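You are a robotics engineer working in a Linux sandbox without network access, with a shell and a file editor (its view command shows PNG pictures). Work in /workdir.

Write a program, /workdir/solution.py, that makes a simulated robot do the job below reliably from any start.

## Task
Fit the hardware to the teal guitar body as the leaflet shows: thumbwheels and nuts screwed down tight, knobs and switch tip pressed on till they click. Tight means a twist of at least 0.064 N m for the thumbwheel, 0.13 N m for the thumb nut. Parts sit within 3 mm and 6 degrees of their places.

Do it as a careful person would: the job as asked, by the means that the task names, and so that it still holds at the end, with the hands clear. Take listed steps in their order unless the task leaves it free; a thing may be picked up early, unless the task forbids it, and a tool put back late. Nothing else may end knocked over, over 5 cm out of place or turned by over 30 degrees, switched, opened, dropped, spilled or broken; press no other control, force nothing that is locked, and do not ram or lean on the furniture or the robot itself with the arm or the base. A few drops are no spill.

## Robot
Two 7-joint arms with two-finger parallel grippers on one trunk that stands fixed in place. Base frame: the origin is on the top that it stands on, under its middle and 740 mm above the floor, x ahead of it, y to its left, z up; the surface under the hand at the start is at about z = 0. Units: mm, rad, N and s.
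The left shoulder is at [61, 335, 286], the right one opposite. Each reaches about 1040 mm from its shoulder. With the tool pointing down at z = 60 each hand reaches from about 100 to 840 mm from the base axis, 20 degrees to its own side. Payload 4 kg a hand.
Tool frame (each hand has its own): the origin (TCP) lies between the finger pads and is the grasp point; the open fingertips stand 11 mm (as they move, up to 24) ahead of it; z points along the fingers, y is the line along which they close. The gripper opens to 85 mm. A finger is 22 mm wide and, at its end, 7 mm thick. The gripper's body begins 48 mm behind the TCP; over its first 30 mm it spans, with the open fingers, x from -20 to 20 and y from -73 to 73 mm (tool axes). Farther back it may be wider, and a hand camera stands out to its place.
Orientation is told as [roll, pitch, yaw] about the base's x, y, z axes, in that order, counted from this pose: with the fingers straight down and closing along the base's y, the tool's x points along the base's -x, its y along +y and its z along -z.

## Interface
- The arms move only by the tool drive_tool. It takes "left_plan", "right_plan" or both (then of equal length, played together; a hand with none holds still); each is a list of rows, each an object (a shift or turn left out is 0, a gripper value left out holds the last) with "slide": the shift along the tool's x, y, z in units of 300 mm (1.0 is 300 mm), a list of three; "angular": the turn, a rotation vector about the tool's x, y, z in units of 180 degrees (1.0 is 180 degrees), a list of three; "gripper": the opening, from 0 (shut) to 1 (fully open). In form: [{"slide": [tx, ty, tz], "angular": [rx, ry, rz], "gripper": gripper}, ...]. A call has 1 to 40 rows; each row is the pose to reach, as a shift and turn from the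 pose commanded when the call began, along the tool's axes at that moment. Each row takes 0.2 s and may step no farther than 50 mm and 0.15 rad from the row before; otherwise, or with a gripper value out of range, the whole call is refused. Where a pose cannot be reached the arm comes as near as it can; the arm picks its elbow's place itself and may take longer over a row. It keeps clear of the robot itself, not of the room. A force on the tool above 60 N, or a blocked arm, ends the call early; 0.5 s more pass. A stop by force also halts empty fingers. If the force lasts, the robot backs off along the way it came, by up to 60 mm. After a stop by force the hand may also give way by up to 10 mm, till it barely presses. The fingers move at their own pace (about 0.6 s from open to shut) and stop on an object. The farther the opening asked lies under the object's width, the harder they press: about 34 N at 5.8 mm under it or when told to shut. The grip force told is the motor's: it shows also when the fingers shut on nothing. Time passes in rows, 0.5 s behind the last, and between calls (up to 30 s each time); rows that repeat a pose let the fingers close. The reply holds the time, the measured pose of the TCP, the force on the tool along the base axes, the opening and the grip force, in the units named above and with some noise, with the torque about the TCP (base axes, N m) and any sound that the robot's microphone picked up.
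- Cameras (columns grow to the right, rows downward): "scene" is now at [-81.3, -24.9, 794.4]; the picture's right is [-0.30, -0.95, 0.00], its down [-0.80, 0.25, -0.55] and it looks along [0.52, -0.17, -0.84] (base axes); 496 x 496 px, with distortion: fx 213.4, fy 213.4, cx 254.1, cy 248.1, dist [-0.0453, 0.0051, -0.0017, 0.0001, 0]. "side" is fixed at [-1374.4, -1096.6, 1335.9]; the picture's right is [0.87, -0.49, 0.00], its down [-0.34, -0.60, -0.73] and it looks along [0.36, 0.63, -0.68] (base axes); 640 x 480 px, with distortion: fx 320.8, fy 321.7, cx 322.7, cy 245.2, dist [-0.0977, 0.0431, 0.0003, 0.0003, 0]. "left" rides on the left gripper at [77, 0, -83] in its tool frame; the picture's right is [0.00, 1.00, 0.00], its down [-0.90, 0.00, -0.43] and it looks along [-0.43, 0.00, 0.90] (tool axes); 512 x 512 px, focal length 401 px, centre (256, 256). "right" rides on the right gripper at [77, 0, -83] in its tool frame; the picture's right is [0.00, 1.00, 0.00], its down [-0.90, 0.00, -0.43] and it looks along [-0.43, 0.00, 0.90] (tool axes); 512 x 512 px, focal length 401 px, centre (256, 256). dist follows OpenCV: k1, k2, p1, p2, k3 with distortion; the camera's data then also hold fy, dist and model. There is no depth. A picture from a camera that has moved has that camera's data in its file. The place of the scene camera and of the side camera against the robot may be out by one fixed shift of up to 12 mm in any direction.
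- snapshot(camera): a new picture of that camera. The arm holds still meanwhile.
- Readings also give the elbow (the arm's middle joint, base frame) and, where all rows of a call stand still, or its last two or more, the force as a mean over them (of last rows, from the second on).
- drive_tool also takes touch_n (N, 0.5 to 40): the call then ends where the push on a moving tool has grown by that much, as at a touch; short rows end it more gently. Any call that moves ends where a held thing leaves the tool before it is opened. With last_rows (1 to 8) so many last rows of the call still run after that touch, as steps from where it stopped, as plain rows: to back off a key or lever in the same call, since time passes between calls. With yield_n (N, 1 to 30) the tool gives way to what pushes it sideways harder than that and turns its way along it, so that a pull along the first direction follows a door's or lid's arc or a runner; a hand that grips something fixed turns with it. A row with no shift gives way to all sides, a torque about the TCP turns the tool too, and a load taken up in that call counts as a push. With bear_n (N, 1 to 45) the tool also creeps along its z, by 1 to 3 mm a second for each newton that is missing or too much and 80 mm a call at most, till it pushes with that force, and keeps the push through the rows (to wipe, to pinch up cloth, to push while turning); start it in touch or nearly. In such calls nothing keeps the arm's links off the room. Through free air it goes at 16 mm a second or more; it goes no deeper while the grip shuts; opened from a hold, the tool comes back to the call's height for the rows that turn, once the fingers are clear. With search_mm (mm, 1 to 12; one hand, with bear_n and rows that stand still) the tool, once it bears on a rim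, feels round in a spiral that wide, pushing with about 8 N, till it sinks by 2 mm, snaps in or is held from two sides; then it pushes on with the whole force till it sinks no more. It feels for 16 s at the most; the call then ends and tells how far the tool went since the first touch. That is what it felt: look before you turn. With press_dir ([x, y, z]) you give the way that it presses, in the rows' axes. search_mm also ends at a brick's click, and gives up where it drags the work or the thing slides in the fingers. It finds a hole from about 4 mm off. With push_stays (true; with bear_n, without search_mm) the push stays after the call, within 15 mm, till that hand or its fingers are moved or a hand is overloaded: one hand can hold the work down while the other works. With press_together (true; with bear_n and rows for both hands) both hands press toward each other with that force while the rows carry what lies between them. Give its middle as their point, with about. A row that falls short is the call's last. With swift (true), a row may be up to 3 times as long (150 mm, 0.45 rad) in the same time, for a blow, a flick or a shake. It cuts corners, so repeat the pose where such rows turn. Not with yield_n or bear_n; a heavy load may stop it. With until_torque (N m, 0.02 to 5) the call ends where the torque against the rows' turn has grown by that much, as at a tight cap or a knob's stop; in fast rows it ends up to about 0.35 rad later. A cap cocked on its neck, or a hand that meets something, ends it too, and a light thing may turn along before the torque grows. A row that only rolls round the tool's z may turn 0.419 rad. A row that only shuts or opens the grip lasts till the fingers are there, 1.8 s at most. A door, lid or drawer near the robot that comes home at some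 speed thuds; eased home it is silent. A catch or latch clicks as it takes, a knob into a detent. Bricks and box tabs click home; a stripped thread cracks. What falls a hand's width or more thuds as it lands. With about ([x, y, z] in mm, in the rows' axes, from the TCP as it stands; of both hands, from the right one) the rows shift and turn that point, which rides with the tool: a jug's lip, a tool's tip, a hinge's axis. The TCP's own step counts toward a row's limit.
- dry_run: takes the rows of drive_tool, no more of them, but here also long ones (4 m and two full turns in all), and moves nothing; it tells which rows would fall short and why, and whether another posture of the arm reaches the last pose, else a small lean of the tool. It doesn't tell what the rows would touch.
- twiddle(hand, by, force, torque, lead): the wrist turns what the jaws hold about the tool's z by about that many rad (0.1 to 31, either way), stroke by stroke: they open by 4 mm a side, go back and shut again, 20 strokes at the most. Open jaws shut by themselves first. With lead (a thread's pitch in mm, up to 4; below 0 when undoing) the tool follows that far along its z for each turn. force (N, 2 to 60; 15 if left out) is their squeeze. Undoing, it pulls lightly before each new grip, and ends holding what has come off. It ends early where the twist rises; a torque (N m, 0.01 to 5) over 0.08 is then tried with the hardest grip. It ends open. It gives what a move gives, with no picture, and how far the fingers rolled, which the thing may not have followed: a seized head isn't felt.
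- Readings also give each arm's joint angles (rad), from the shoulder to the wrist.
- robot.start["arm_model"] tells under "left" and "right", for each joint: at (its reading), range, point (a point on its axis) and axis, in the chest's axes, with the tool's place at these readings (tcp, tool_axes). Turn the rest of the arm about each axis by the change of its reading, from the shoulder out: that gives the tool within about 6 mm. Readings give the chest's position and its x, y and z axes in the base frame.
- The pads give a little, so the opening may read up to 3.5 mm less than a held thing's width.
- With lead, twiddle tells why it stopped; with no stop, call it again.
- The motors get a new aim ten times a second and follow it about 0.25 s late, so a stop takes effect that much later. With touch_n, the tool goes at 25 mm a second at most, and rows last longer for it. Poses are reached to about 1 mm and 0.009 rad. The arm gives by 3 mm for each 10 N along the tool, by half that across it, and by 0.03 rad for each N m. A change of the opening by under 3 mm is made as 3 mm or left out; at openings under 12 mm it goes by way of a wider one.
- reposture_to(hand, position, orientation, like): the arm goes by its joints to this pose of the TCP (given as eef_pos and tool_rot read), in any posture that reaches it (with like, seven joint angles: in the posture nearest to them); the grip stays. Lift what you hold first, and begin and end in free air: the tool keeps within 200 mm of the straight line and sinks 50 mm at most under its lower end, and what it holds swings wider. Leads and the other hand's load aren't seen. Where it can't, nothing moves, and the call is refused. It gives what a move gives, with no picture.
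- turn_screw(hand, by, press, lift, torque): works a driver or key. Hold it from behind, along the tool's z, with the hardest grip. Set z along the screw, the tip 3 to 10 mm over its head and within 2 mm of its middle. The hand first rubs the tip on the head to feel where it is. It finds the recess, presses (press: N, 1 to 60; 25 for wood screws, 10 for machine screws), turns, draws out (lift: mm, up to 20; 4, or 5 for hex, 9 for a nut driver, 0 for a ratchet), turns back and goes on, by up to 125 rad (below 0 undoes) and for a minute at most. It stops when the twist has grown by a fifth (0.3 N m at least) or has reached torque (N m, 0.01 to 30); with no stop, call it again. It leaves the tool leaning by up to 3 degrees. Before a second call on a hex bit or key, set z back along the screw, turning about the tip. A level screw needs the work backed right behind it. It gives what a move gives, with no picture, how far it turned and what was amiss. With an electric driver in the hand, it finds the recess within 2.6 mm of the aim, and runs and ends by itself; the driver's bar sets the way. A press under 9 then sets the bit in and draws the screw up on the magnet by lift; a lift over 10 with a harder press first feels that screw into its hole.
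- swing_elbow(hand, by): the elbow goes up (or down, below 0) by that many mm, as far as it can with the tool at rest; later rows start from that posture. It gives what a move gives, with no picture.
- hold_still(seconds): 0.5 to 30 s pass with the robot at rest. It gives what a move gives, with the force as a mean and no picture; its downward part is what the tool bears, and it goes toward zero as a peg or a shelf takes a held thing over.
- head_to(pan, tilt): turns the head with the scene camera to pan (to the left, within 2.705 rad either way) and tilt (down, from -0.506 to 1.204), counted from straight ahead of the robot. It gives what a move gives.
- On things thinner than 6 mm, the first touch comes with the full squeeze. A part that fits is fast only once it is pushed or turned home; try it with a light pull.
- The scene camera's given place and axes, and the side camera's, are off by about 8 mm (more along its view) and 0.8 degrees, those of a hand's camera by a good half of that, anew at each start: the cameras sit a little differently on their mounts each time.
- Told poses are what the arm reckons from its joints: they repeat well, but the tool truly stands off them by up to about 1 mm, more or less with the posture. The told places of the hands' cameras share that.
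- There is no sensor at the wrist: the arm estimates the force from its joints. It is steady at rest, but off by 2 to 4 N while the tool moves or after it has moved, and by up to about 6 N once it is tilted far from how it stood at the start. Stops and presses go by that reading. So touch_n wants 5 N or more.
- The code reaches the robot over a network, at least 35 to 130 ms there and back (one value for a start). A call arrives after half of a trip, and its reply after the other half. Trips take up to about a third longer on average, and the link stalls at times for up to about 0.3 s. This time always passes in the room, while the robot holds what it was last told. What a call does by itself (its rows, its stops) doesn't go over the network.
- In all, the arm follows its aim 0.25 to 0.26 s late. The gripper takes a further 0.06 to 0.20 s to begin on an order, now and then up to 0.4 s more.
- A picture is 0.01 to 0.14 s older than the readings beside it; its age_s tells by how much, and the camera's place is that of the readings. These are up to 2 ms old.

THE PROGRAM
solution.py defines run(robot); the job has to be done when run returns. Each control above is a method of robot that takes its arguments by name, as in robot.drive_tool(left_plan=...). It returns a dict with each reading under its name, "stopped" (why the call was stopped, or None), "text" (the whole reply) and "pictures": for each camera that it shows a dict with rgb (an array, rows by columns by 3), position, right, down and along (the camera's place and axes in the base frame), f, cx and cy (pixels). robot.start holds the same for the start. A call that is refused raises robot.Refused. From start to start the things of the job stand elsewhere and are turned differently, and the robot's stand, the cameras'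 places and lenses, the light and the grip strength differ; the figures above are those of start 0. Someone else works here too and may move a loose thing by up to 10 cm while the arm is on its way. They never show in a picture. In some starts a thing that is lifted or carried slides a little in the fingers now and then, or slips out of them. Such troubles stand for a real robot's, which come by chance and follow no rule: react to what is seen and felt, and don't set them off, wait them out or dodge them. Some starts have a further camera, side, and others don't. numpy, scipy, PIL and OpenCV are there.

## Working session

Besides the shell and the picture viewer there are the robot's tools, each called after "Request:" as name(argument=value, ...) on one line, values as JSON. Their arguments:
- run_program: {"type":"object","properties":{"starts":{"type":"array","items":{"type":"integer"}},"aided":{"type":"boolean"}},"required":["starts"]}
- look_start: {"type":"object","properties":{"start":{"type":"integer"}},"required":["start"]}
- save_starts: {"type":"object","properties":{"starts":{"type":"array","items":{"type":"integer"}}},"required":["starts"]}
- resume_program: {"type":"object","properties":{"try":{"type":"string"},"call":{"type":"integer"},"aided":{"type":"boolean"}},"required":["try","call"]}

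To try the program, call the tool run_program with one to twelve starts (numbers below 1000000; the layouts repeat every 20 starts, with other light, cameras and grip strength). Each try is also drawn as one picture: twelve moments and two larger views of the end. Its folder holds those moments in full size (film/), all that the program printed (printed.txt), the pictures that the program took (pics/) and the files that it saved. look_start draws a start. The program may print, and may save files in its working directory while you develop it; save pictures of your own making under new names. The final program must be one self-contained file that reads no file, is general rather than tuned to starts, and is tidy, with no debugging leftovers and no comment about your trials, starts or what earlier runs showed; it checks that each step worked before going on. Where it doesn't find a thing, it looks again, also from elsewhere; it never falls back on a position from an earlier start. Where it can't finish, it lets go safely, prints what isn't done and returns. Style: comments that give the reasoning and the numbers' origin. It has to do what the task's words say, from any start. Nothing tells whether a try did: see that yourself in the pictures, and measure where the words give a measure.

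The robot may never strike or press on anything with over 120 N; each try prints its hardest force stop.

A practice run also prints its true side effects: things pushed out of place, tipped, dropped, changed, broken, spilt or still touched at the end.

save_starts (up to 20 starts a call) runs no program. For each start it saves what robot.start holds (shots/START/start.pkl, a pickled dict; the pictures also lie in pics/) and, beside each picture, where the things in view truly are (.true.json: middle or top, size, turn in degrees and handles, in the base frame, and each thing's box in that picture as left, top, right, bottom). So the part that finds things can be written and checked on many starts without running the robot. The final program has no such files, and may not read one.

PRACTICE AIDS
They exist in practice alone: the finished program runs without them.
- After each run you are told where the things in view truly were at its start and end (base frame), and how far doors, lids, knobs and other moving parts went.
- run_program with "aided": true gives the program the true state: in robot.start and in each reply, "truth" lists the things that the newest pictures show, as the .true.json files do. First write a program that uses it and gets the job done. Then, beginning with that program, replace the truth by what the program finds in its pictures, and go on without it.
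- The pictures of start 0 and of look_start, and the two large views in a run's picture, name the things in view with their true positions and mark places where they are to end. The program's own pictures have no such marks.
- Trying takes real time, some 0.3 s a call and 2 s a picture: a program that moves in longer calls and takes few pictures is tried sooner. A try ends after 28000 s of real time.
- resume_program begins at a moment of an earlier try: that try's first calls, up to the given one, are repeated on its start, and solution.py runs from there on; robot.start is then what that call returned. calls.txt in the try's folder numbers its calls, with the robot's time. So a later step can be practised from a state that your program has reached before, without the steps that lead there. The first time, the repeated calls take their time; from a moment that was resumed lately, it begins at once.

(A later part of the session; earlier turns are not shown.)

```bash
cd /workdir; cat src/g_parts.py src/h_find.py
```

```text
# ---------------------------------------------------------------- the parts

# Bounds on View.tones (light, warm, lime). Steel mirrors the room, so its light varies most.
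STEEL = (0.1, -0.15, -0.06), (1.6, 0.25, 0.06)
GOLD = (0.0, 0.7, 0.2), (1.6, 2.2, 0.7)
BLACK = (-1.3, -0.1, -0.05), (0.6, 0.28, 0.06)
MIXED = (-0.2, -0.15, -0.06), (1.6, 0.9, 0.25)      # steel with gold on it
WHITE = (0.7, -0.05, -0.04), (1.5, 0.2, 0.05)
CREAM = (0.6, 0.22, 0.04), (1.4, 0.55, 0.16)
ORANGE = (-0.4, 0.85, -0.15), (1.0, 2.4, 0.45)
MAT = (-0.9, -0.12, -0.04), (0.7, 0.11, 0.04)
WOOD = (-0.4, 0.4, 0.02), (1.0, 0.72, 0.12)


def within(tones, bounds):
    """1 inside the bounds, falling to 0 outside."""
    beyond = np.maximum(0, np.maximum(bounds[0] - tones, tones - bounds[1]))
    return np.exp(-((beyond / [0.15, 0.08, 0.04]) ** 2).sum(-1))


class Posture:
    """One way for a part to lie: what shows from above, in a level frame under its middle."""

    def __init__(self, kind, polygons, height, period, offset=Pose()):
        self.kind, self.height, self.period = kind, height, period
        self.offset = offset        # the part's own frame
        self.edges = join(rim(polygon, height) for polygon in polygons)
        grid = Grid((-65, -65), (65, 65), 0.5)
        inside = grid.fill(polygons[0])
        self.face = grid.at(height)[cv2.erode(inside - grid.fill(*polygons[1:]), np.ones((5, 5))) > 0][::7]
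        self.around = grid.at(0)[cv2.dilate(inside, np.ones((33, 33))) > cv2.dilate(inside, np.ones((29, 29)))][::23]


class Kind:
    """A sort of part. Its frame has the origin under its middle and, once fitted, the body's axes."""

    def __init__(self, name, paint, outline, height, period, seats, entry, low, holes=(), marks=(),
                 rest=0.0, rounding=0.0):
        self.name, self.paint, self.outline, self.height = name, paint, outline, height
        self.period = period        # the turn after which it looks the same; 0 for a round one
        self.turns = np.array([turn_z(yaw) for yaw in np.arange(0, 6.28, period or math.pi / 12)])
        self.alike = [Pose(R=axes) for axes in self.turns]
        self.seats = [Pose(seat) for seat in seats]     # where it belongs, in the body's frame
        self.entry = entry          # how high over the body it first meets what it slides over or into
        self.low = low              # how far above its underside the fingertips end
        self.rest = rest            # how high above the table it is kept
        self.marks = np.array([mark.mean(0) for mark in marks])     # spots of another colour on its top
        self.radius = np.linalg.norm(outline, axis=1).max()
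        self.half = half_x, half_y = np.ptp(outline, axis=0) / 2
        self.corners = np.vstack([lifted(outline, 0), lifted(outline, height)])
        self.blocks = [self.corners]    # its convex pieces
        self.edges = join([solid(outline, 0, height, rounding), *(rim(hole, 0, -UP) for hole in holes),
                           *(rim(polygon, height) for polygon in [*holes, *marks])])
        self.proud = self.edges[self.edges.points[:, 2] + seats[0][2] > -0.1]     # what shows once it is fitted
        self.standing = Posture(self, [outline, *holes, *marks], height, period)
        self.lying = Posture(self, [box(height, 2 * half_y)], half_x * (2 if period else 1), math.pi,
                             Pose((-height / 2, 0, half_x), turn_y(math.pi / 2)))
        self.inverted = Posture(self, [polygon[::-1] * [1, -1] for polygon in [outline, *holes]], height, period,
                                Pose(UP * height, np.diag([1.0, -1.0, -1.0])))
        # How it may come to rest after a fall, as far as that looks different from afar.
        self.postures = ([self.standing] + [self.lying] * bool(height > 0.8 * half_x)
                         + [self.inverted] * bool(marks or period > math.pi))


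def bores(diameter, *places):
    return [circle(diameter, *at, corners=12) for at in places or [(0, 0)]]


POLES = [circle(5, x, y, 8) for x in (-9, 9) for y in range(-25, 26, 10)]
SADDLES = [box(5.4, 8.6, 0, 10.4 * (k - 2.5)) for k in range(6)]
GUARD_OUTLINE = np.array([(-56, 2), (-40, -19), (30, -25), (54, -20), (43, 22), (-54, 22)], float)

WHEEL = Kind('thumbwheel', STEEL, circle(19), 8, 0, [(*at, 2) for at in POSTS], 20, 1.3, bores(5.2))
BRIDGE = Kind('bridge', MIXED, box(14, 88), 9, math.pi, [(-41, 0, 10)], 20, 1.5,
              bores(5.8, (0, -37), (0, 37)), SADDLES)
SPACER = Kind('spacer', BLACK, circle(16), 8, 0, [(*at, 0) for at in STUDS], 30, 1.6, bores(6.6))
TAILPIECE = Kind('tailpiece', STEEL, box(18, 102), 12, math.pi, [(-91, 0, 8)], 30, 2, bores(6.8, (0, -41), (0, 41)))
NUT = Kind('thumb nut', GOLD, circle(19), 12, 0, [(*at, 20) for at in STUDS], 30, 3, bores(6.2))
BLACK_PICKUP = Kind('bridge pickup', BLACK, box(38, 70), 22, math.pi, [(0, 0, -12)], 0, 13.5, marks=POLES, rounding=3)
SILVER_PICKUP = Kind('neck pickup', STEEL, box(38, 70), 22, math.pi, [(97, 0, -12)], 0, 13.5, marks=POLES, rounding=3)
RING = Kind('pickup ring', CREAM, box(48, 92), 8, math.pi, [(0, 0, 0), (97, 0, 0)], 10, 1.6, [box(39.5, 71.7)])
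RING.blocks = [np.vstack([lifted(wall, 0), lifted(wall, 8)]) for side in (-1, 1)
               for wall in (box(4.3, 92, 21.9 * side), box(48, 10.2, 0, 40.9 * side))]
RING.postures.append(RING.lying)
GUARD = Kind('pickguard', WHITE, GUARD_OUTLINE, 3, 2 * math.pi, [(82, -72, 6)], 13.5, -3.5,
             bores(5.3, (-30, 0), (30, -3)), rest=12)
# The wooden rest of the pickguard and the switch ring, under the pickguard as it is laid out: (polygon, top).
REST = [(box(170, 24, 30), 4), (box(8, 36, -30), 12), (box(8, 36, 30), 12), (circle(20, 100), 12), (circle(8, 100), 20)]
SWITCH_RING = Kind('switch ring', BLACK, circle(33), 3, 0, [(*SWITCH, 0)], 6, -1.9, [circle(13)], rest=12)
TIP = Kind('switch tip', ORANGE, circle(12), 16, 0, [(*SWITCH, 10)], 20, 4, rounding=1)
TONE_KNOB = Kind('tone knob', BLACK, circle(25), 16, 0, [(*at, 2) for at in POTS[2:]], 13.5, 3, rounding=1)
VOLUME_KNOB = Kind('volume knob', CREAM, circle(25), 16, 0, [(*at, 2) for at in POTS[:2]], 13.5, 3, rounding=1)
TONE_KNOB.edges = TONE_KNOB.proud = TONE_KNOB.edges + rim(circle(22), 16)   # on black, its top's flat shows best
LEAFLET_ORDER = [WHEEL, BRIDGE, SPACER, TAILPIECE, NUT, BLACK_PICKUP, SILVER_PICKUP, RING, GUARD, SWITCH_RING,
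                 TIP, TONE_KNOB, VOLUME_KNOB]


# The task asks for 0.064 and 0.13 N m; half as much again covers the noise of the wrist's reading.
TORQUES = {WHEEL: 0.1, NUT: 0.2}
THREADS = {WHEEL: 5.0, NUT: 6.0}    # how far above its seat a part meets its thread
PITCH = 1.0
PRESSED_ON = (TIP, TONE_KNOB, VOLUME_KNOB)
PICKUPS = (BLACK_PICKUP, SILVER_PICKUP)


class Part:
    def __init__(self, kind, pose):
        self.kind, self.pose = kind, pose
        self.ends_known = False     # of a lying part: whether it has been seen which end has the hole,
        self.ends_tried = False     # and whether that has been tried where it is now
        self.tries = 0              # how often it has been screwed or pressed since it was put down
        self.misses = 0             # how often a hand has failed to take it from where it is
        self.fast = False           # whether it has been screwed tight or has clicked
        self.home = None            # once it is fitted: which of its kind's seats it has taken,
        self.seat = None            # and its measured pose in the body's frame

    @property
    def middle(self):
        return self.pose.apply(UP * self.kind.height / 2)

    @property
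    def lies(self):
        return bool(abs(self.pose.R[2, 2]) < 0.5)

    @property
    def inverted(self):
        return bool(self.pose.R[2, 2] <= -0.5)

    @property
    def posture(self):
        return self.kind.lying if self.lies else self.kind.inverted if self.inverted else self.kind.standing

    @property
    def stands(self):
        return self.posture is self.kind.standing

    @property
    def overturned(self):
        """Whether it has to be passed from hand to hand. What the fingers span is stood up by leaning the hand."""
        return not self.stands and bool(max(self.kind.half) > 36)

    @property
    def up(self):
        """The normal of the side that is on top."""
        x, _, z = self.pose.R.T
        normal = z if not self.lies else x if self.kind.period else unit(UP - z[2] * z)
        return normal if normal[2] > 0 else -normal

    @property
    def leans(self):
        """Whether one end is over 5 mm higher than the other, as when it is caught on something."""
        return bool(np.ptp(self.pose.apply(self.kind.corners) @ (UP - self.up)) > 5)

    @property
    def frame(self):
        """The frame under it, level unless it leans. If it lies, x points from its underside to its top."""
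        up = self.up if self.leans else UP
        ahead, depth = (self.pose.R[:, 2], self.kind.half[0]) if self.lies else (self.pose.R[:, 0], self.kind.height / 2)
        across = unit(np.cross(up, ahead))
        return Pose(self.middle - depth * up, np.column_stack([np.cross(across, up), across, up]))

    def swap_ends(self):
        self.pose = self.pose @ self.kind.inverted.offset

    def prism(self):
        corners = self.pose.apply(self.kind.corners)
        if self.seat is not None:
            return Prism(hull(corners), self.pose.p[2] - self.seat.p[2] + self.home.p[2] + self.kind.height, 0.7)
        return Prism(hull(corners), corners[:, 2].max() + 2, 2)

    def measure(self, views, edges, reach, rises, floor):
        """Fit its edges to the pictures, up to reach to the side and by these rises from its pose.

        Returns the match. If that is poor the part may lie on something or lean, and that is tried too."""
        frame, radius = self.frame, self.kind.radius
        own, turns = frame.inverse() @ self.pose, bool(self.kind.period or self.lies)
        edges, yaws = edges.moved(own), span(2 * turns) * 1.2 / radius
        level, leaning = [1, 1, 1, 0, 0, 0.05 * turns], [1, 1, 1, 0.04, 0.04, 0.05 * turns]
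        usual = leaning if self.leans else level
        pose, match = locate(views, edges, frame, usual, frame.R, span(reach), span(reach), rises, yaw=yaws)
        # A step of tilt moves the rim by 1.6 mm; a part caught on one edge leans by up to 0.4 rad.
        half_x, half_y = self.kind.half
        wider = [(usual, dict(x=span(9, 1.5), y=span(9, 1.5), z=np.arange(-12, 28, 1.5), yaw=2 * yaws)),
                 (leaning, dict(x=span(3, 1.5), y=span(3, 1.5), z=span(7.5, 1.5),
                                roll=span(min(8 / half_y, 0.4), 1.6 / half_y), pitch=span(min(8 / half_x, 0.4), 1.6 / half_x)))]
        for spread, ranges in wider:
            if match.mean() < 0.72:
                other, other_match = locate(views, edges, pose, spread, frame.R, **ranges)
                if other_match.mean() > match.mean() + 0.07:
                    log('      wider', pose.local(other.p), Rotation.from_matrix(other.R @ pose.R.T).as_rotvec(degrees=True), match, other_match)  # DEV
                    pose, match = other, other_match
        if pose.p[2] < floor - 2:
            # Nothing sinks into what it rests on: one of two edges that run close together was taken for the other.
            pose, match = locate(views, edges, upright([*pose.p[:2], floor], pose.yaw), np.multiply(level, [1, 1, 0, 0, 0, 1]),
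                                 frame.R, span(4, 0.5), span(4, 0.5))
        self.pose = pose @ own
        return match

    def showing(self, views):
        """Those of the pictures that have most of its top in view."""
        points = self.frame.apply(self.posture.edges.points)
        return [view for view in views if view.shows(view.project(points)).mean() > 0.6]

    def tilted(self, views):
        """A like part at the height and tilt near its own that fits these pictures best."""
        top = Pose(UP * self.posture.height)
        pose = roam(views, self.posture.edges.moved(top.inverse()), self.frame @ top, [6, 6, 9, 0.22, 0.22, 0.1])
        return Part(self.kind, pose @ top.inverse() @ self.posture.offset)

    def shows_hole(self, view, z):
        """Whether its end at height z is darker in the middle. Light falls off towards the table, so the
        middle is compared with its two level sides."""
        across = unit(np.cross(self.pose.R[:, 2], UP)) if self.lies else self.pose.R[:, 0]
        along = np.cross(self.pose.R[:, 2], across)
        points = self.pose.apply(UP * z) + span(4, 0.5)[:, None, None] * across + span(1)[:, None] * along
        light = view.colours(view.project(points)).mean((1, 2))
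        log('      hole', z, light.round())  # DEV
        return light[4:-4].min() < 0.8 * (light[:2].mean() + light[-2:].mean()) / 2


# ---------------------------------------------------------------- the table and what stands on it

BENCH_HALF = 640.0      # parts are laid out up to 520 mm along from the body, and may be moved by 100 mm


def ground_kinds(view, points):
    """For each point, whether the picture shows mat, wood or the teal body there."""
    pixels = view.project(points)
    tones = view.tones(sample(cv2.blur(view.rgb, (3, 3)), pixels))
    return np.array([within(tones, MAT) > 0.6, within(tones, WOOD) > 0.6, tones[..., 1] < -0.15]) & view.shows(pixels)


def shaped(mask, operation, size):
    """A morphological operation with a disc that is size cells wide."""
    disc = cv2.getStructuringElement(cv2.MORPH_ELLIPSE, (size, size))
    return cv2.morphologyEx(mask.astype(np.uint8), operation, disc) > 0


class Room:
    """The room above the table. Whatever a camera has looked through onto bare ground is free;
    the rest is taken as filled, up to a little over the leaflet's 265 mm."""
    CELL, LEVELS = 6, 47

    def __init__(self, views, body, prisms, earlier=None):
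        self.grid = grid = earlier.grid if earlier else Grid((-120, body.p[1] - 800), (900, body.p[1] + 800), self.CELL)
        ground = grid.at(MAT_TOP / 2)
        mat, wood, _ = np.sum([ground_kinds(view, ground) for view in views], 0)
        shown = np.sum([view.shows(view.project(ground)) for view in views], 0)
        outline = body.apply(lifted(OUTLINE, 0))
        guitar = shaped(grid.fill(outline), cv2.MORPH_DILATE, 7)
        # Dark grey is mat only if it joins the ground round the body: shade looks just the same.
        pieces, _ = ndimage.label(shaped((2 * mat > shown) | guitar, cv2.MORPH_OPEN, 7))
        on_mat = (pieces == grid.lookup(pieces.astype(np.float32), body.p[None])[0]) & (2 * mat > shown)
        self.mat = cv2.boxPoints(cv2.minAreaRect(grid.xy[on_mat].astype(np.float32)))
        self.on_mat = grid.fill(self.mat)
        table = hull(np.vstack([grid.xy[shaped(wood > 0, cv2.MORPH_OPEN, 5)], self.mat]))
        self.wall = table[:, 0].max()
        clear, blocked = sum(self.carve(view, outline, prisms) for view in views)
        levels = np.arange(self.LEVELS, dtype=np.int16)[:, None, None] * self.CELL
        heights = np.where(clear > 0, levels, self.LEVELS * self.CELL).min(0)
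        # Other kits stand beyond the mat's ends. Their glass valves let the ground show, but not their caps.
        along, ends = body.local(ground)[..., 0], body.local(lifted(self.mat, 0))[:, 0]
        beyond = (along < ends.min()) | (along > ends.max())
        caps = (clear == 0) & (blocked > 1) & (np.roll(clear, -2, 0) > 0) & (levels < 120) & beyond
        # More pictures let more rays through the glass, so caps that have once been seen are kept.
        self.caps = np.maximum((caps * (levels + self.CELL)).max(0), earlier.caps if earlier else 0)
        heights = np.maximum(heights, self.caps)
        # The body, the parts and the robot's own feet, which stand before x = 130, have exact shapes instead.
        tall = (heights > 30) & ((grid.fill(table) > 0) | (abs(along) > BENCH_HALF))
        tall &= (ground[..., 0] > 130) & (grid.fill(outline) == 0)
        tall = shaped(tall, cv2.MORPH_OPEN, 3)
        # Their wooden holder passes for table too, so they get a low, wide foot.
        foot = tall | shaped(tall, cv2.MORPH_DILATE, 5) & beyond
        self.heights = np.where(tall, heights, 30 * foot)
        # The distance to the nearest filled cell, up to 16 cells: first within each level, then across them.
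        space = np.dstack([np.minimum(ndimage.distance_transform_edt(self.heights <= z), 16).astype(np.float32)
                           for z in np.arange(self.LEVELS + 17) * self.CELL])
        self.space = np.sqrt(ndimage.grey_erosion(space ** 2, structure=-span(16)[None, None] ** 2)) * self.CELL
        level = (self.on_mat == 1) & (mat > 0), (self.on_mat == 0) & (wood > 0) & (ground[..., 0] > 130)
        self.flat = sum(ndimage.distance_transform_edt(ndimage.binary_fill_holes(area) & ~foot & (self.on_mat == 1 - k))
                        for k, area in enumerate(level)) * self.CELL

    def bare(self, view, grid):
        mat, wood, _ = ground_kinds(view, grid.at(MAT_TOP / 2))
        return wood | mat & (grid.fill(self.mat) > 0)

    def carve(self, view, outline, prisms):
        """For each level and cell, whether this camera looks past it at the ground, and whether at something else."""
        grid, eye = self.grid, view.camera.p
        fine = Grid(grid.low, grid.xy[-1, -1], 3)

        def cast(xy, z):
            return eye[:2] + (xy[..., :2] - eye[:2]) * eye[2] / max(eye[2] - z, 1)

        parts = fine.fill(*(hull(np.vstack([prism.polygon, cast(prism.polygon, prism.top)])) for prism in prisms))
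        guitar = shaped(fine.fill(outline, cast(outline, BODY_TOP)), cv2.MORPH_DILATE, 5)
        shown = view.shows(view.project(fine.at(0)))
        strange = shown & ~(self.bare(view, fine) | guitar & ground_kinds(view, fine.at(0))[2])
        # Glass and print have gaps that pass for ground: specks go, then gaps are closed and a margin is added.
        strange = shaped(strange & ~shaped(parts, cv2.MORPH_DILATE, 5), cv2.MORPH_OPEN, 3)
        strange = shaped(shaped(strange, cv2.MORPH_CLOSE, 13), cv2.MORPH_DILATE, 3)
        verdict = (shaped(shown, cv2.MORPH_ERODE, 5) * (1 + strange)).astype(np.uint8)
        verdicts = np.array([sample(verdict, fine.pixels(cast(grid.xy, z)), cv2.INTER_NEAREST, cv2.BORDER_CONSTANT)
                             * (z < eye[2] - 40) for z in range(0, self.LEVELS * self.CELL, self.CELL)])
        return np.array([verdicts == 1, verdicts == 2], np.uint8)

    def floor(self, point):
        return MAT_TOP * float(self.grid.lookup(self.on_mat, np.array([point]))[0])

    def gaps(self, centres, radii):
        cells = (centres - [*self.grid.low, 0]) / self.CELL
        space = ndimage.map_coordinates(self.space, np.moveaxis(cells, -1, 0), order=1, mode='nearest')
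        return np.minimum(space - self.CELL / 2, self.wall - centres[..., 0]) - radii


# ---------------------------------------------------------------- finding parts

def propose(field, grid, posture):
    """Where the edges in a field of directions run like the posture's, as (score, place, yaw)."""
    shrink = 2 if posture.kind.radius > 20 else 1
    field = cv2.resize(field, None, fx=1 / shrink, fy=1 / shrink, interpolation=cv2.INTER_AREA)
    (rows, columns, _), half = field.shape, math.ceil(60 / shrink)
    # The field's rows run along x, so an edge at the angle a to x has the doubled angle pi - 2a there.
    agreement = [np.pad(cv2.transform(field, 100 * np.array([[-math.cos(a), math.sin(a)]])).astype(np.int16), half)
                 for a in np.arange(16) * math.pi / 8]
    yaws = np.arange(0, posture.period or 0.01, math.pi / (20 * shrink))
    sums = np.zeros((len(yaws), rows, columns), np.int16)
    for total, yaw in zip(sums, yaws):
        edges = posture.edges.moved(upright((0, 0, 0), yaw))
        bins = np.round(np.arctan2(edges.tangents[:, 1], edges.tangents[:, 0]) * 16 / math.pi).astype(int) % 16
        for direction, (i, j) in zip(bins, np.round(edges.points[:, :2] / shrink).astype(int) + half):
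            total += agreement[direction][i:i + rows, j:j + columns]
    best = sums.max(0) / (100 * len(posture.edges.points))
    peaks = np.argwhere((best >= cv2.dilate(best, np.ones((9, 9)))) & (best > (0.3 if posture.period else 0.45)))
    return [(best[i, j], grid.low + shrink * np.array([i, j]) + (shrink - 1) / 2, yaws[sums[:, i, j].argmax()])
            for i, j in peaks]


def shows_marks(view, kind, frame):
    """Whether the face that is up has the kind's poles or saddles: steel on the black pickup, else gold."""
    marks, face = (view.tones(np.median(view.colours(view.project(frame.apply(points))), 0))
                   for points in (lifted(kind.marks, kind.height), kind.standing.face))
    lighter, warmer, _ = marks - face
    return lighter > 0.15 if kind is BLACK_PICKUP else warmer > 0.2


def paint_fits(view, posture, frame):
    """0 to 1: whether the picture has the part's colours there."""
    kind = posture.kind
    colours = view.colours(view.project(frame.apply(posture.face)))
    tones = view.tones(np.median(colours, 0))
    fit = within(tones, (BLACK[0], STEEL[1]) if kind in PICKUPS else kind.paint)
    # Under a lamp's glare gold turns as white as steel; such a picture tells little.
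    if np.median(colours[:, 1]) > 235 and kind.paint in (STEEL, GOLD):
        fit = max(fit, 0.8)
    if kind is TIP:
        # Where there is hardly any blue, only red over green tells orange (0.31 to 0.66) from gold (up to 0.32).
        fit *= np.clip((tones[1] / 2 - tones[2] - 0.25) / 0.1, 0, 1)
    if kind in PICKUPS and posture is kind.standing:
        # Black shines like steel, so the poles tell the two apart.
        fit *= shows_marks(view, BLACK_PICKUP, frame) == (kind is BLACK_PICKUP)
    if len(kind.marks) and posture is kind.inverted:
        fit *= not shows_marks(view, kind, frame)
    return float(fit)


def sightings(view, postures, room, anywhere):
    """What may be parts in these postures, each given with its floor's height, as (score, posture, frame)."""
    grid, fields = view.footprint(), {}
    grounds = room.bare(view, grid).astype(np.uint8), ground_kinds(view, grid.at(BODY_TOP))[2].astype(np.uint8)
    for posture, foot in postures:
        bare = grounds[int(foot > BODY_TOP / 2)]
        z = 4 * round((foot + posture.height) / 4)
        if z not in fields:
            pixels = view.project(grid.at(z))
            # Wood grain stays under 2.5 levels a mm.
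            fields[z] = directions(view.colours(pixels), 0.8, 2.5) * view.shows(pixels)[..., None]
        for _, place, yaw in sorted(propose(fields[z], grid, posture), key=lambda p: -p[0])[:25]:
            frame = upright([*place, foot], yaw)
            # Parts lie on bare ground, unlike their pictures on the leaflet and the knobs of other things.
            free = min(1.0, max(grid.lookup(bare, frame.apply(posture.around)).mean() / 0.5, 0.8 * anywhere))
            if free * paint_fits(view, posture, frame) > 0.4:
                frame, match = locate([view], posture.kind.edges.moved(posture.offset), frame,
                                      [1, 1, 0, 0, 0, 0.05 * bool(posture.period)])
                yield match[0] * free * paint_fits(view, posture, frame), posture, frame


def search(views, postures, room, anywhere):
    """Join the sightings of several pictures to parts, as (score, part), the best first."""
    groups = []
    for number, view in enumerate(views):
        for score, posture, frame in sorted(sightings(view, postures, room, anywhere), key=lambda s: -s[0]):
            group = next((g for g in groups if g[0] is posture and np.linalg.norm(g[1].p - frame.p) < 8), None)
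            if group is None:
                groups.append([posture, frame, {number: score}])
            else:
                if score > max(group[2].values()):
                    group[1] = frame
                group[2].setdefault(number, score)
    found = []
    for posture, frame, scores in groups:
        # A part may be hidden in the other pictures, but a second sighting makes it surer.
        best, second = sorted([*scores.values(), 0], reverse=True)[:2]
        found.append((0.75 * best + 0.25 * max(second, best / 2), Part(posture.kind, frame @ posture.offset)))
    return sorted(found, key=lambda item: -item[0])
```

```bash
cd /workdir; cat src/i_grips.py; sed -n 1,200p src/j_bench.py
```

```text
# ---------------------------------------------------------------- grips

SPARE = 10.0    # how much wider than a part the fingers open for it
QUARTER = math.pi / 2

# Where the fingers may close on a part, in its frame: the camera's heading, the width between the pads,
# the place between them, and how far above its underside the fingertips end. The cost ranks the choices.
Hold = collections.namedtuple('Hold', 'cost heading width x y low')
# The risk is what a grip costs more if the part is to go onto its seat with it, and not just onto the table.
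Grip = collections.namedtuple('Grip', 'cost width tool risk')
Choice = collections.namedtuple('Choice', 'cost pose')
LEANS = (0, 0.15, -0.15, 0.3, -0.3, 0.45, -0.45, 0.6, -0.6, 0.75, 0.9)


def holds(kind):
    if kind in (BRIDGE, TAILPIECE):
        return [Hold(abs(y) / 25, QUARTER, 2 * kind.half[0], 0, y, kind.low) for y in (0, -18, 18, -33, 33)]
    if kind in PICKUPS:
        return [Hold(0, QUARTER, 38, 0, 0, kind.low), Hold(0.2, 0, 70, 0, 0, kind.low)]
    if kind is RING:
        # Beside the bridge there is no room for a finger, so a ring may also go by its 10 mm end wall,
        # with the inner finger above the pickup.
        return ([Hold(abs(y) / 25, QUARTER, 48, 0, y, kind.low) for y in (0, -20, 20)]
                + [Hold(0.6 + abs(x) / 10, 0, 10.2, x, y, 4.5) for x in (0, -9, 9) for y in (-40.9, 40.9)]
                + [Hold(2, QUARTER, 4.3, x, y, 4.5) for x in (-21.9, 21.9) for y in (-20, 20)])
    if kind is GUARD:
        # One pad lies flat on its straight edge, 22 mm from its origin.
        return [Hold(abs(x) / 25, heading, width, x, 22 - width / 2, kind.low)
                for heading in (0, math.pi) for x, width in ((0, 45.4), (-30, 42.8), (25, 47))]
    # Next to a wall a round part is taken nearer to the pads' edge.
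    return [Hold(abs(x) / 2, 0, 2 * kind.outline[0, 0], x, 0, kind.low) for x in (0, -5, 5)]


def end_holds(part):
    """Holds near one end of a long part, which leave the other end to the other hand."""
    kind = part.kind
    if kind is GUARD:
        return [hold._replace(y=-hold.y if part.inverted else hold.y) for hold in holds(kind) if hold.x]
    width, low = kind.height if part.lies else 2 * kind.half[0], max(kind.low, part.posture.height - 20)
    return [Hold(0, heading, width, 0, y, low) for heading in (-QUARTER, QUARTER) for y in (-23, 23)]


def lying_holds(kind):
    """Holds across and along a part that lies on its side."""
    across = 2 * (kind.half[1] if kind.period else kind.outline[0, 0])
    return [Hold(0, k * QUARTER, width, 0, 0, max(1.3, kind.half[0] - 8)) for k, width in enumerate([across, kind.height] * 2)]


def tool_for(hold, lean, corner):
    """The tool's pose with the pads' lowest corner at the hold's height, this far along the heading."""
    axes = tool_axes(hold.heading, lean)
    lowest = turn_z(hold.heading)[:, 0] * corner + [hold.x, hold.y, hold.low]
    return Pose(lowest - axes @ [-math.copysign(PAD_HALF, lean), 0, tip_reach(hold.width)], axes)


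def sloped(tool, width, slope):
    """The tool turned about its fingertips till the line between them has this slope.

    The lower finger stays as low as it was, counting its back, 13 mm out while it is open."""
    tips, closing = Pose(UP * tip_reach(width)), tool.R[:, 1]
    axes = turn((math.asin(closing[2]) - slope) * unit(np.cross(UP, closing))) @ tool.R
    rise = (width / 2 + 13) * abs(slope) - width / 2 * abs(closing[2])
    return Pose((tool @ tips).p + UP * rise, axes) @ tips.inverse()


def pushers(part, way):
    """Choices of pose for the shut fingers, 18 mm behind a part that is to go this way."""
    frame, choices = upright(part.middle * [1, 1, 0], math.atan2(way[1], way[0])), []
    points = frame.local(part.pose.apply(part.kind.edges.points))
    # The fingertips just clear the mat; behind an edge that stands higher they may clear the rest's foot or ribs.
    for y, low in itertools.product((0, -5, 5, -10, 10), MAT_TOP + np.array([1.1, 5.1, 13.1])):
        met = points[abs(points[:, 1] - y) < 14]
        back = met[:, 0].min()
        if abs(y) < np.ptp(points[:, 1]) / 3 and (low < 4 or met[met[:, 0] < back + 3, 2].max() > low + 3):
            # A fingertip that slopes up towards the part would ride over it.
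            choices += [Choice(2 * abs(lean) + 4 * abs(y) / part.kind.radius + low / 10,
                               frame @ tool_for(Hold(0, k * QUARTER, 0, back - 18, y, low), lean, 0 if lean else -PAD_HALF))
                        for k in range(4) for lean in (0, 0.3, -0.3, 0.6) if lean * math.cos(k * QUARTER) < 0.1]
    return choices


def gripped(tool, part):
    """The part's pose in the tool's frame once the pads have set it square between them."""
    held = tool.inverse() @ part.pose
    closing = held.R[1]
    square = unit(closing * ([0, 0, 1] if abs(closing[2]) > 0.7 else [1, 1, 0]))
    middle = Pose(UP * part.kind.height / 2)
    return held @ middle @ Pose(R=turn(np.cross(square, closing))) @ middle.inverse()


def grips(part, by_an_end=False):
    """The ways to grip a part, in its level frame, the best first."""
    kind, found = part.kind, []
    on_side = part.lies and not by_an_end
    # The fingertips reach 3 mm down a standing part, or half way; at a lying one 2 mm past its axis.
    highest = kind.half[0] - 2 if on_side else max(part.posture.height - 3, part.posture.height / 2)
    choices = lying_holds(kind) if on_side else end_holds(part) if by_an_end else holds(kind)
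    # Raised by 2.2 mm the fingertips clear the mat's edge beside a part on the bare table.
    # They reach past a thin part's underside only while it lies on its rest.
    rises = (0, 1.3, 1.1 - kind.low) if kind.rest else (0, 2.2, 4)
    for hold, rise in itertools.product(choices, rises):
        hold = hold._replace(cost=hold.cost + rise / 4, low=hold.low + rise)
        # At a thin part's edge alone, a leaning pad touches in one point: the pickguard droops, the switch ring escapes.
        shallow = kind.rest and hold.low > 0
        if hold.low > highest:
            continue
        for lean in (0,) if shallow and kind is SWITCH_RING else LEANS:
            # A leaning pad reaches deepest at its corner. That is brought near the middle, where the pad's
            # edge is then at most 1.8 mm higher.
            corner = -math.copysign(min(6, 1.8 / math.tan(abs(lean))) if lean else PAD_HALF, lean)
            risk = math.inf if abs(lean) > 0.6 else 3 if shallow and lean else 0
            found.append(Grip(hold.cost + 0.3 * bool(lean) + 2.5 * abs(lean), hold.width, tool_for(hold, lean, corner), risk))
        if on_side and hold.heading == math.pi:
            # Taken at 62 degrees towards its underside, it stands when the hand leans 28 degrees the other way.
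            # The pads cover 6.5 mm of a round part's length and stay clear of the table both times.
            cover = kind.height / 2 if kind.period else 6.5
            for lean in (1.08, 0.96, 0.84):
                corner = cover - kind.height / 2 - (kind.half[0] - hold.low) / math.tan(lean)
                found.append(Grip(hold.cost + 0.5 + 3 * (1.08 - lean), hold.width, tool_for(hold, lean, corner), math.inf))
    return sorted(found, key=lambda grip: grip.cost)


# ---------------------------------------------------------------- getting about over the bench

HIGH = 305.0    # with the TCP this high the fingers pass over everything on the bench
# Places on the table to look at, in the body's frame: parts lie up to 520 mm along and 310 mm across from it.
SURVEY = [(-520, -90), (-520, 90), (-370, 230), (-370, 0), (-370, -230), (-170, -230), (-170, 0), (-170, 230),
          (40, -230), (260, -230), (260, 0), (260, 230), (440, 230), (440, 0), (440, -230)]
# Views for calibrating a camera: the wrist's roll, the lean, the distance, and the place on the body.
# Different rolls tell the camera's shift from the body's, different leans its tilt from its shift.
CALIBRATION = [(-1.9, 0, 200, 60, 25), (-1.3, 0.5, 230, 90, -25), (-0.6, -0.2, 180, 40, 0), (0, 0.5, 190, 30, 30),
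               (0, 0.1, 160, 70, -30), (0.6, -0.2, 240, 60, 0), (1.3, 0.5, 200, 40, -25), (1.9, 0, 190, 80, 25)]

Move = collections.namedtuple('Move', 'cost arm part width pick target')
EASY = 2.2      # the cost up to which no better move is looked for
NO_CHOICE = Choice(math.inf, None)
cost_of = operator.attrgetter('cost')


def aimed(spot, heading, lean, distance=None):
    """The tool pose from which the hand's camera looks at spot; with no distance, from HIGH."""
    axes = tool_axes(heading, lean)
    along, offset = axes @ HAND_CAMERA.R[:, 2], axes @ HAND_CAMERA.p
    return Pose(spot - (distance or (spot[2] - offset[2] - HIGH) / along[2]) * along - offset, axes)


class Bench:
    """What is known of the bench, and how the arms get about over it."""

    def __init__(self, robot):
        self.robot = robot
        self.arms = [Arm(robot, 'left'), Arm(robot, 'right')]
        self.body = None
        self.room = None
        self.parts = []
        self.rest = []          # the prisms of REST
        self.overviews = []
        self.first_views = []   # the survey's pictures,
        self.origins = []       # and the parts as they stood in them
        self.phantoms = []      # what looked like a part from afar but not from near, once for each time
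        self.failures = []      # (arm, tool pose) for each that did not work out

    # ---- obstacles

    def things(self, but=None):
        """All that has a known shape, as prisms."""
        loads = [arm.load for arm in self.arms]
        shapes = [(OUTLINE, 0, 0)] + FITTINGS
        return ([Prism(self.body.apply(lifted(polygon, 0)), self.body.p[2] + top, 0.7) for polygon, _, top in shapes]
                + self.rest + [part.prism() for part in self.parts if part is not but and part not in loads])

    def obstacles(self, but=None):
        everywhere = box(4000, 4000)
        if self.room is not None:
            return ROBOT_FEET + MAST + self.things(but) + [self.room, Prism(everywhere, 0), Prism(self.room.mat, MAT_TOP, 8)]
        # Before the survey all is taken as filled up to the leaflet's height, and the wall as close behind it.
        wall = [] if self.body is None else [Prism(box(2000, 4000, self.body.p[0] + 1350), 2000)]
        return ROBOT_FEET + MAST + wall + [Prism(everywhere, 270)]

    def other(self, arm):
        return self.arms[arm is self.arms[0]]

    def idle_arm(self, arm):
        """The other arm as it will stand while this one works."""
        other = self.other(arm)
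        return other.rods(other.parking(), other.elbow_for(other.parking())[1])

    @staticmethod
    def clearance(arm, poses, hand, obstacles, margin=0.0, rises=(0,)):
        """For each pose, the least gap to the obstacles at any of these rises above it."""
        centres, radii = arm.balls(poses, hand)
        # Most things are lower than 90 mm and far from all that comes so low. Leaving them out saves time.
        low = np.vstack([poses[0].p, centres[centres[..., 2] - radii < 90]])[:, :2]
        reach = np.linalg.norm(low - low[0], axis=1).max() + radii.max() + AMPLE
        near = [thing for thing in obstacles if not isinstance(thing, Prism) or thing.top + margin > 90
                or math.dist(thing.middle, low[0]) < thing.radius + thing.margin + reach]
        centres = centres + np.reshape(rises, (-1, 1, 1, 1)) * UP
        return np.min([thing.gaps(centres, radii + margin).min((0, 2)) for thing in near], 0)

    def bad_luck(self, arm, pose):
        """What has failed once is tried in another way if there is one."""
        return sum(1.5 for failed, failure in self.failures
                   if failed is arm and math.dist(failure.p[:2], pose.p[:2]) < 15 and failure.gap(pose)[1] < 0.35)

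    def ranked(self, arm, choices, hand, obstacles, margin=0.0, rises=(0,)):
        """The choices of pose that are in reach and free, with the cost of their strain and lack of room added."""
        choices = [Choice(cost + max(arm.strain(pose), arm.strain(pose.shifted(min(rises[-1], 50) * UP))), pose)
                   for cost, pose in choices]
        choices = [choice for choice in choices if choice.cost < math.inf]
        if not choices:
            return []
        gaps, own_gaps = (self.clearance(arm, [pose for _, pose in choices], hand, group, margin, rises)
                          for group in (obstacles, self.idle_arm(arm) + COLUMNS + MAST))
        # The robot keeps up to 26 mm more from itself than these balls and rods do.
        crowding = 2 * np.maximum(0, 1 - gaps / AMPLE) ** 2 + 4 * np.maximum(0, 1 - own_gaps / 30) ** 2
        return sorted((Choice(cost + more + self.bad_luck(arm, pose), pose) for (cost, pose), more, gap
                       in zip(choices, crowding, np.minimum(gaps, own_gaps)) if gap > 0), key=cost_of)

    # ---- travel

    def go(self, arm, goal, but=None):
        """Take the arm to goal by a free way, with the other arm parked."""
        self.park(self.other(arm))
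        self.travel(arm, goal, but)

    def park(self, arm):
        for azimuth in (1.2, 1.0, 1.4):
            if not arm.parked:
                with contextlib.suppress(OutOfReach):
                    self.travel(arm, arm.parking(azimuth))
                    arm.parked = True

    def travel(self, arm, goal, but=None):
        arm.raise_elbow()
        other = self.other(arm)
        with self.attempt(arm, goal):
            rows = self.way(arm, goal, other.rods(other.pose, other.read('elbow')) + self.obstacles(but))
            if rows is None:
                raise OutOfReach(f'the {arm.name} arm has no free way to {goal.p.round()}')
            arm.parked = False
            stopped = arm.drive(rows[1:])
            if stopped:
                raise Trouble(f'the {arm.name} arm was stopped on its way: {stopped}')

    @contextlib.contextmanager
    def attempt(self, arm, pose):
        """Trouble in this block counts against the pose, unless it is that a part has slipped."""
        try:
            yield
        except Trouble:
            self.failures += [(arm, pose)] * (not arm.lost_load)
            raise

    def way(self, arm, goal, obstacles):
        """Rows from the arm's aim to goal that are free and that the robot accepts, or None.

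        Close to the robot the way up may be barred, so there are stops to go by: a step forward from
        either end, and low over the body, from where ways lead under the other arm and past the mast."""
        hand, begun = arm.hand(), [[arm.aim]]

        def onward(rows, stop):
            legs = itertools.islice(self.legs(arm, rows[-1], stop, hand, obstacles), 6)
            return first(rows + leg for leg in legs if arm.can_follow(rows + leg))

        def before(pose):
            return [pose.shifted(120 * turn_z(angle)[:, 0]) for angle in (0, -0.8, 0.8)]

        rows = onward(begun[0], goal)
        if rows or self.room is None:
            return rows
        middles = [Pose(self.body.p + UP * 85, tool_axes(heading)) for heading in np.arange(8) * math.pi / 4]
        for stops in (before(arm.aim), middles, before(goal)):
            starts = begun[::-1]
            for _, stop in self.ranked(arm, [Choice(0, stop) for stop in stops], hand, obstacles, 7)[:2]:
                with contextlib.suppress(OutOfReach):
                    there = first(onward(start, stop) for start in starts)
                    rows = there and onward(there, goal)
                    log('   by way of', stop.p, bool(there), bool(rows))  # DEV
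                    if rows:
                        return rows
                    begun += [there] if there else []
        return None

    @staticmethod
    def legs(arm, start, goal, hand, obstacles):
        """Rows that go up, across and down: the lowest first, but last those that pass nearer than 7 mm."""
        def gaps(poses, margin):
            centres, radii = arm.balls(poses, hand)
            return (obstacle.gaps(centres, radii + margin).min() for obstacle in obstacles)

        # To each thing the way may come as near as its ends are.
        least = {margin: np.minimum(0, np.subtract(list(gaps([start, goal], margin)), 0.5)) for margin in (0, 3)}
        least[7] = np.zeros(len(obstacles))

        def free(poses, margin):
            return all(gap > limit for gap, limit in zip(gaps(poses, margin), least[margin]))

        top, narrow = max(start.p[2], goal.p[2]), []
        for height in [top] + [z for z in (top + 35, 130, 210, 310, 380) if z > top + 20]:
            leave, arrive = arm.raised(start, height), arm.raised(goal, height)
            up, down = straight(start, leave), straight(arrive, goal)
            if not free(up + down, 0):
                continue
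            distance, angle = leave.gap(arrive)
            for across in arm.crossings(leave, arrive, height):
                if distance < 2 and angle < 0.02 and len(across) == 2 or free(across, 7):
                    yield paced(up) + paced(across) + paced(down)
                else:
                    narrow.append((up, across, down))
        yield from (paced(up) + paced(across) + paced(down) for up, across, down in narrow if free(across, 3))

    # ---- looking round

    def look_from(self, arm, choices):
        """A picture from the best of these poses that the arm gets to, in a list; none if there is no such pose."""
        for _, pose in self.ranked(arm, choices, arm.hand(), self.obstacles(), 9)[:3]:
            with contextlib.suppress(OutOfReach):
                self.go(arm, pose)
                if arm.load is None and arm.width < FULL_OPEN - 3 and pose.p[2] > HIGH - 1:
                    arm.grip(FULL_OPEN)
```

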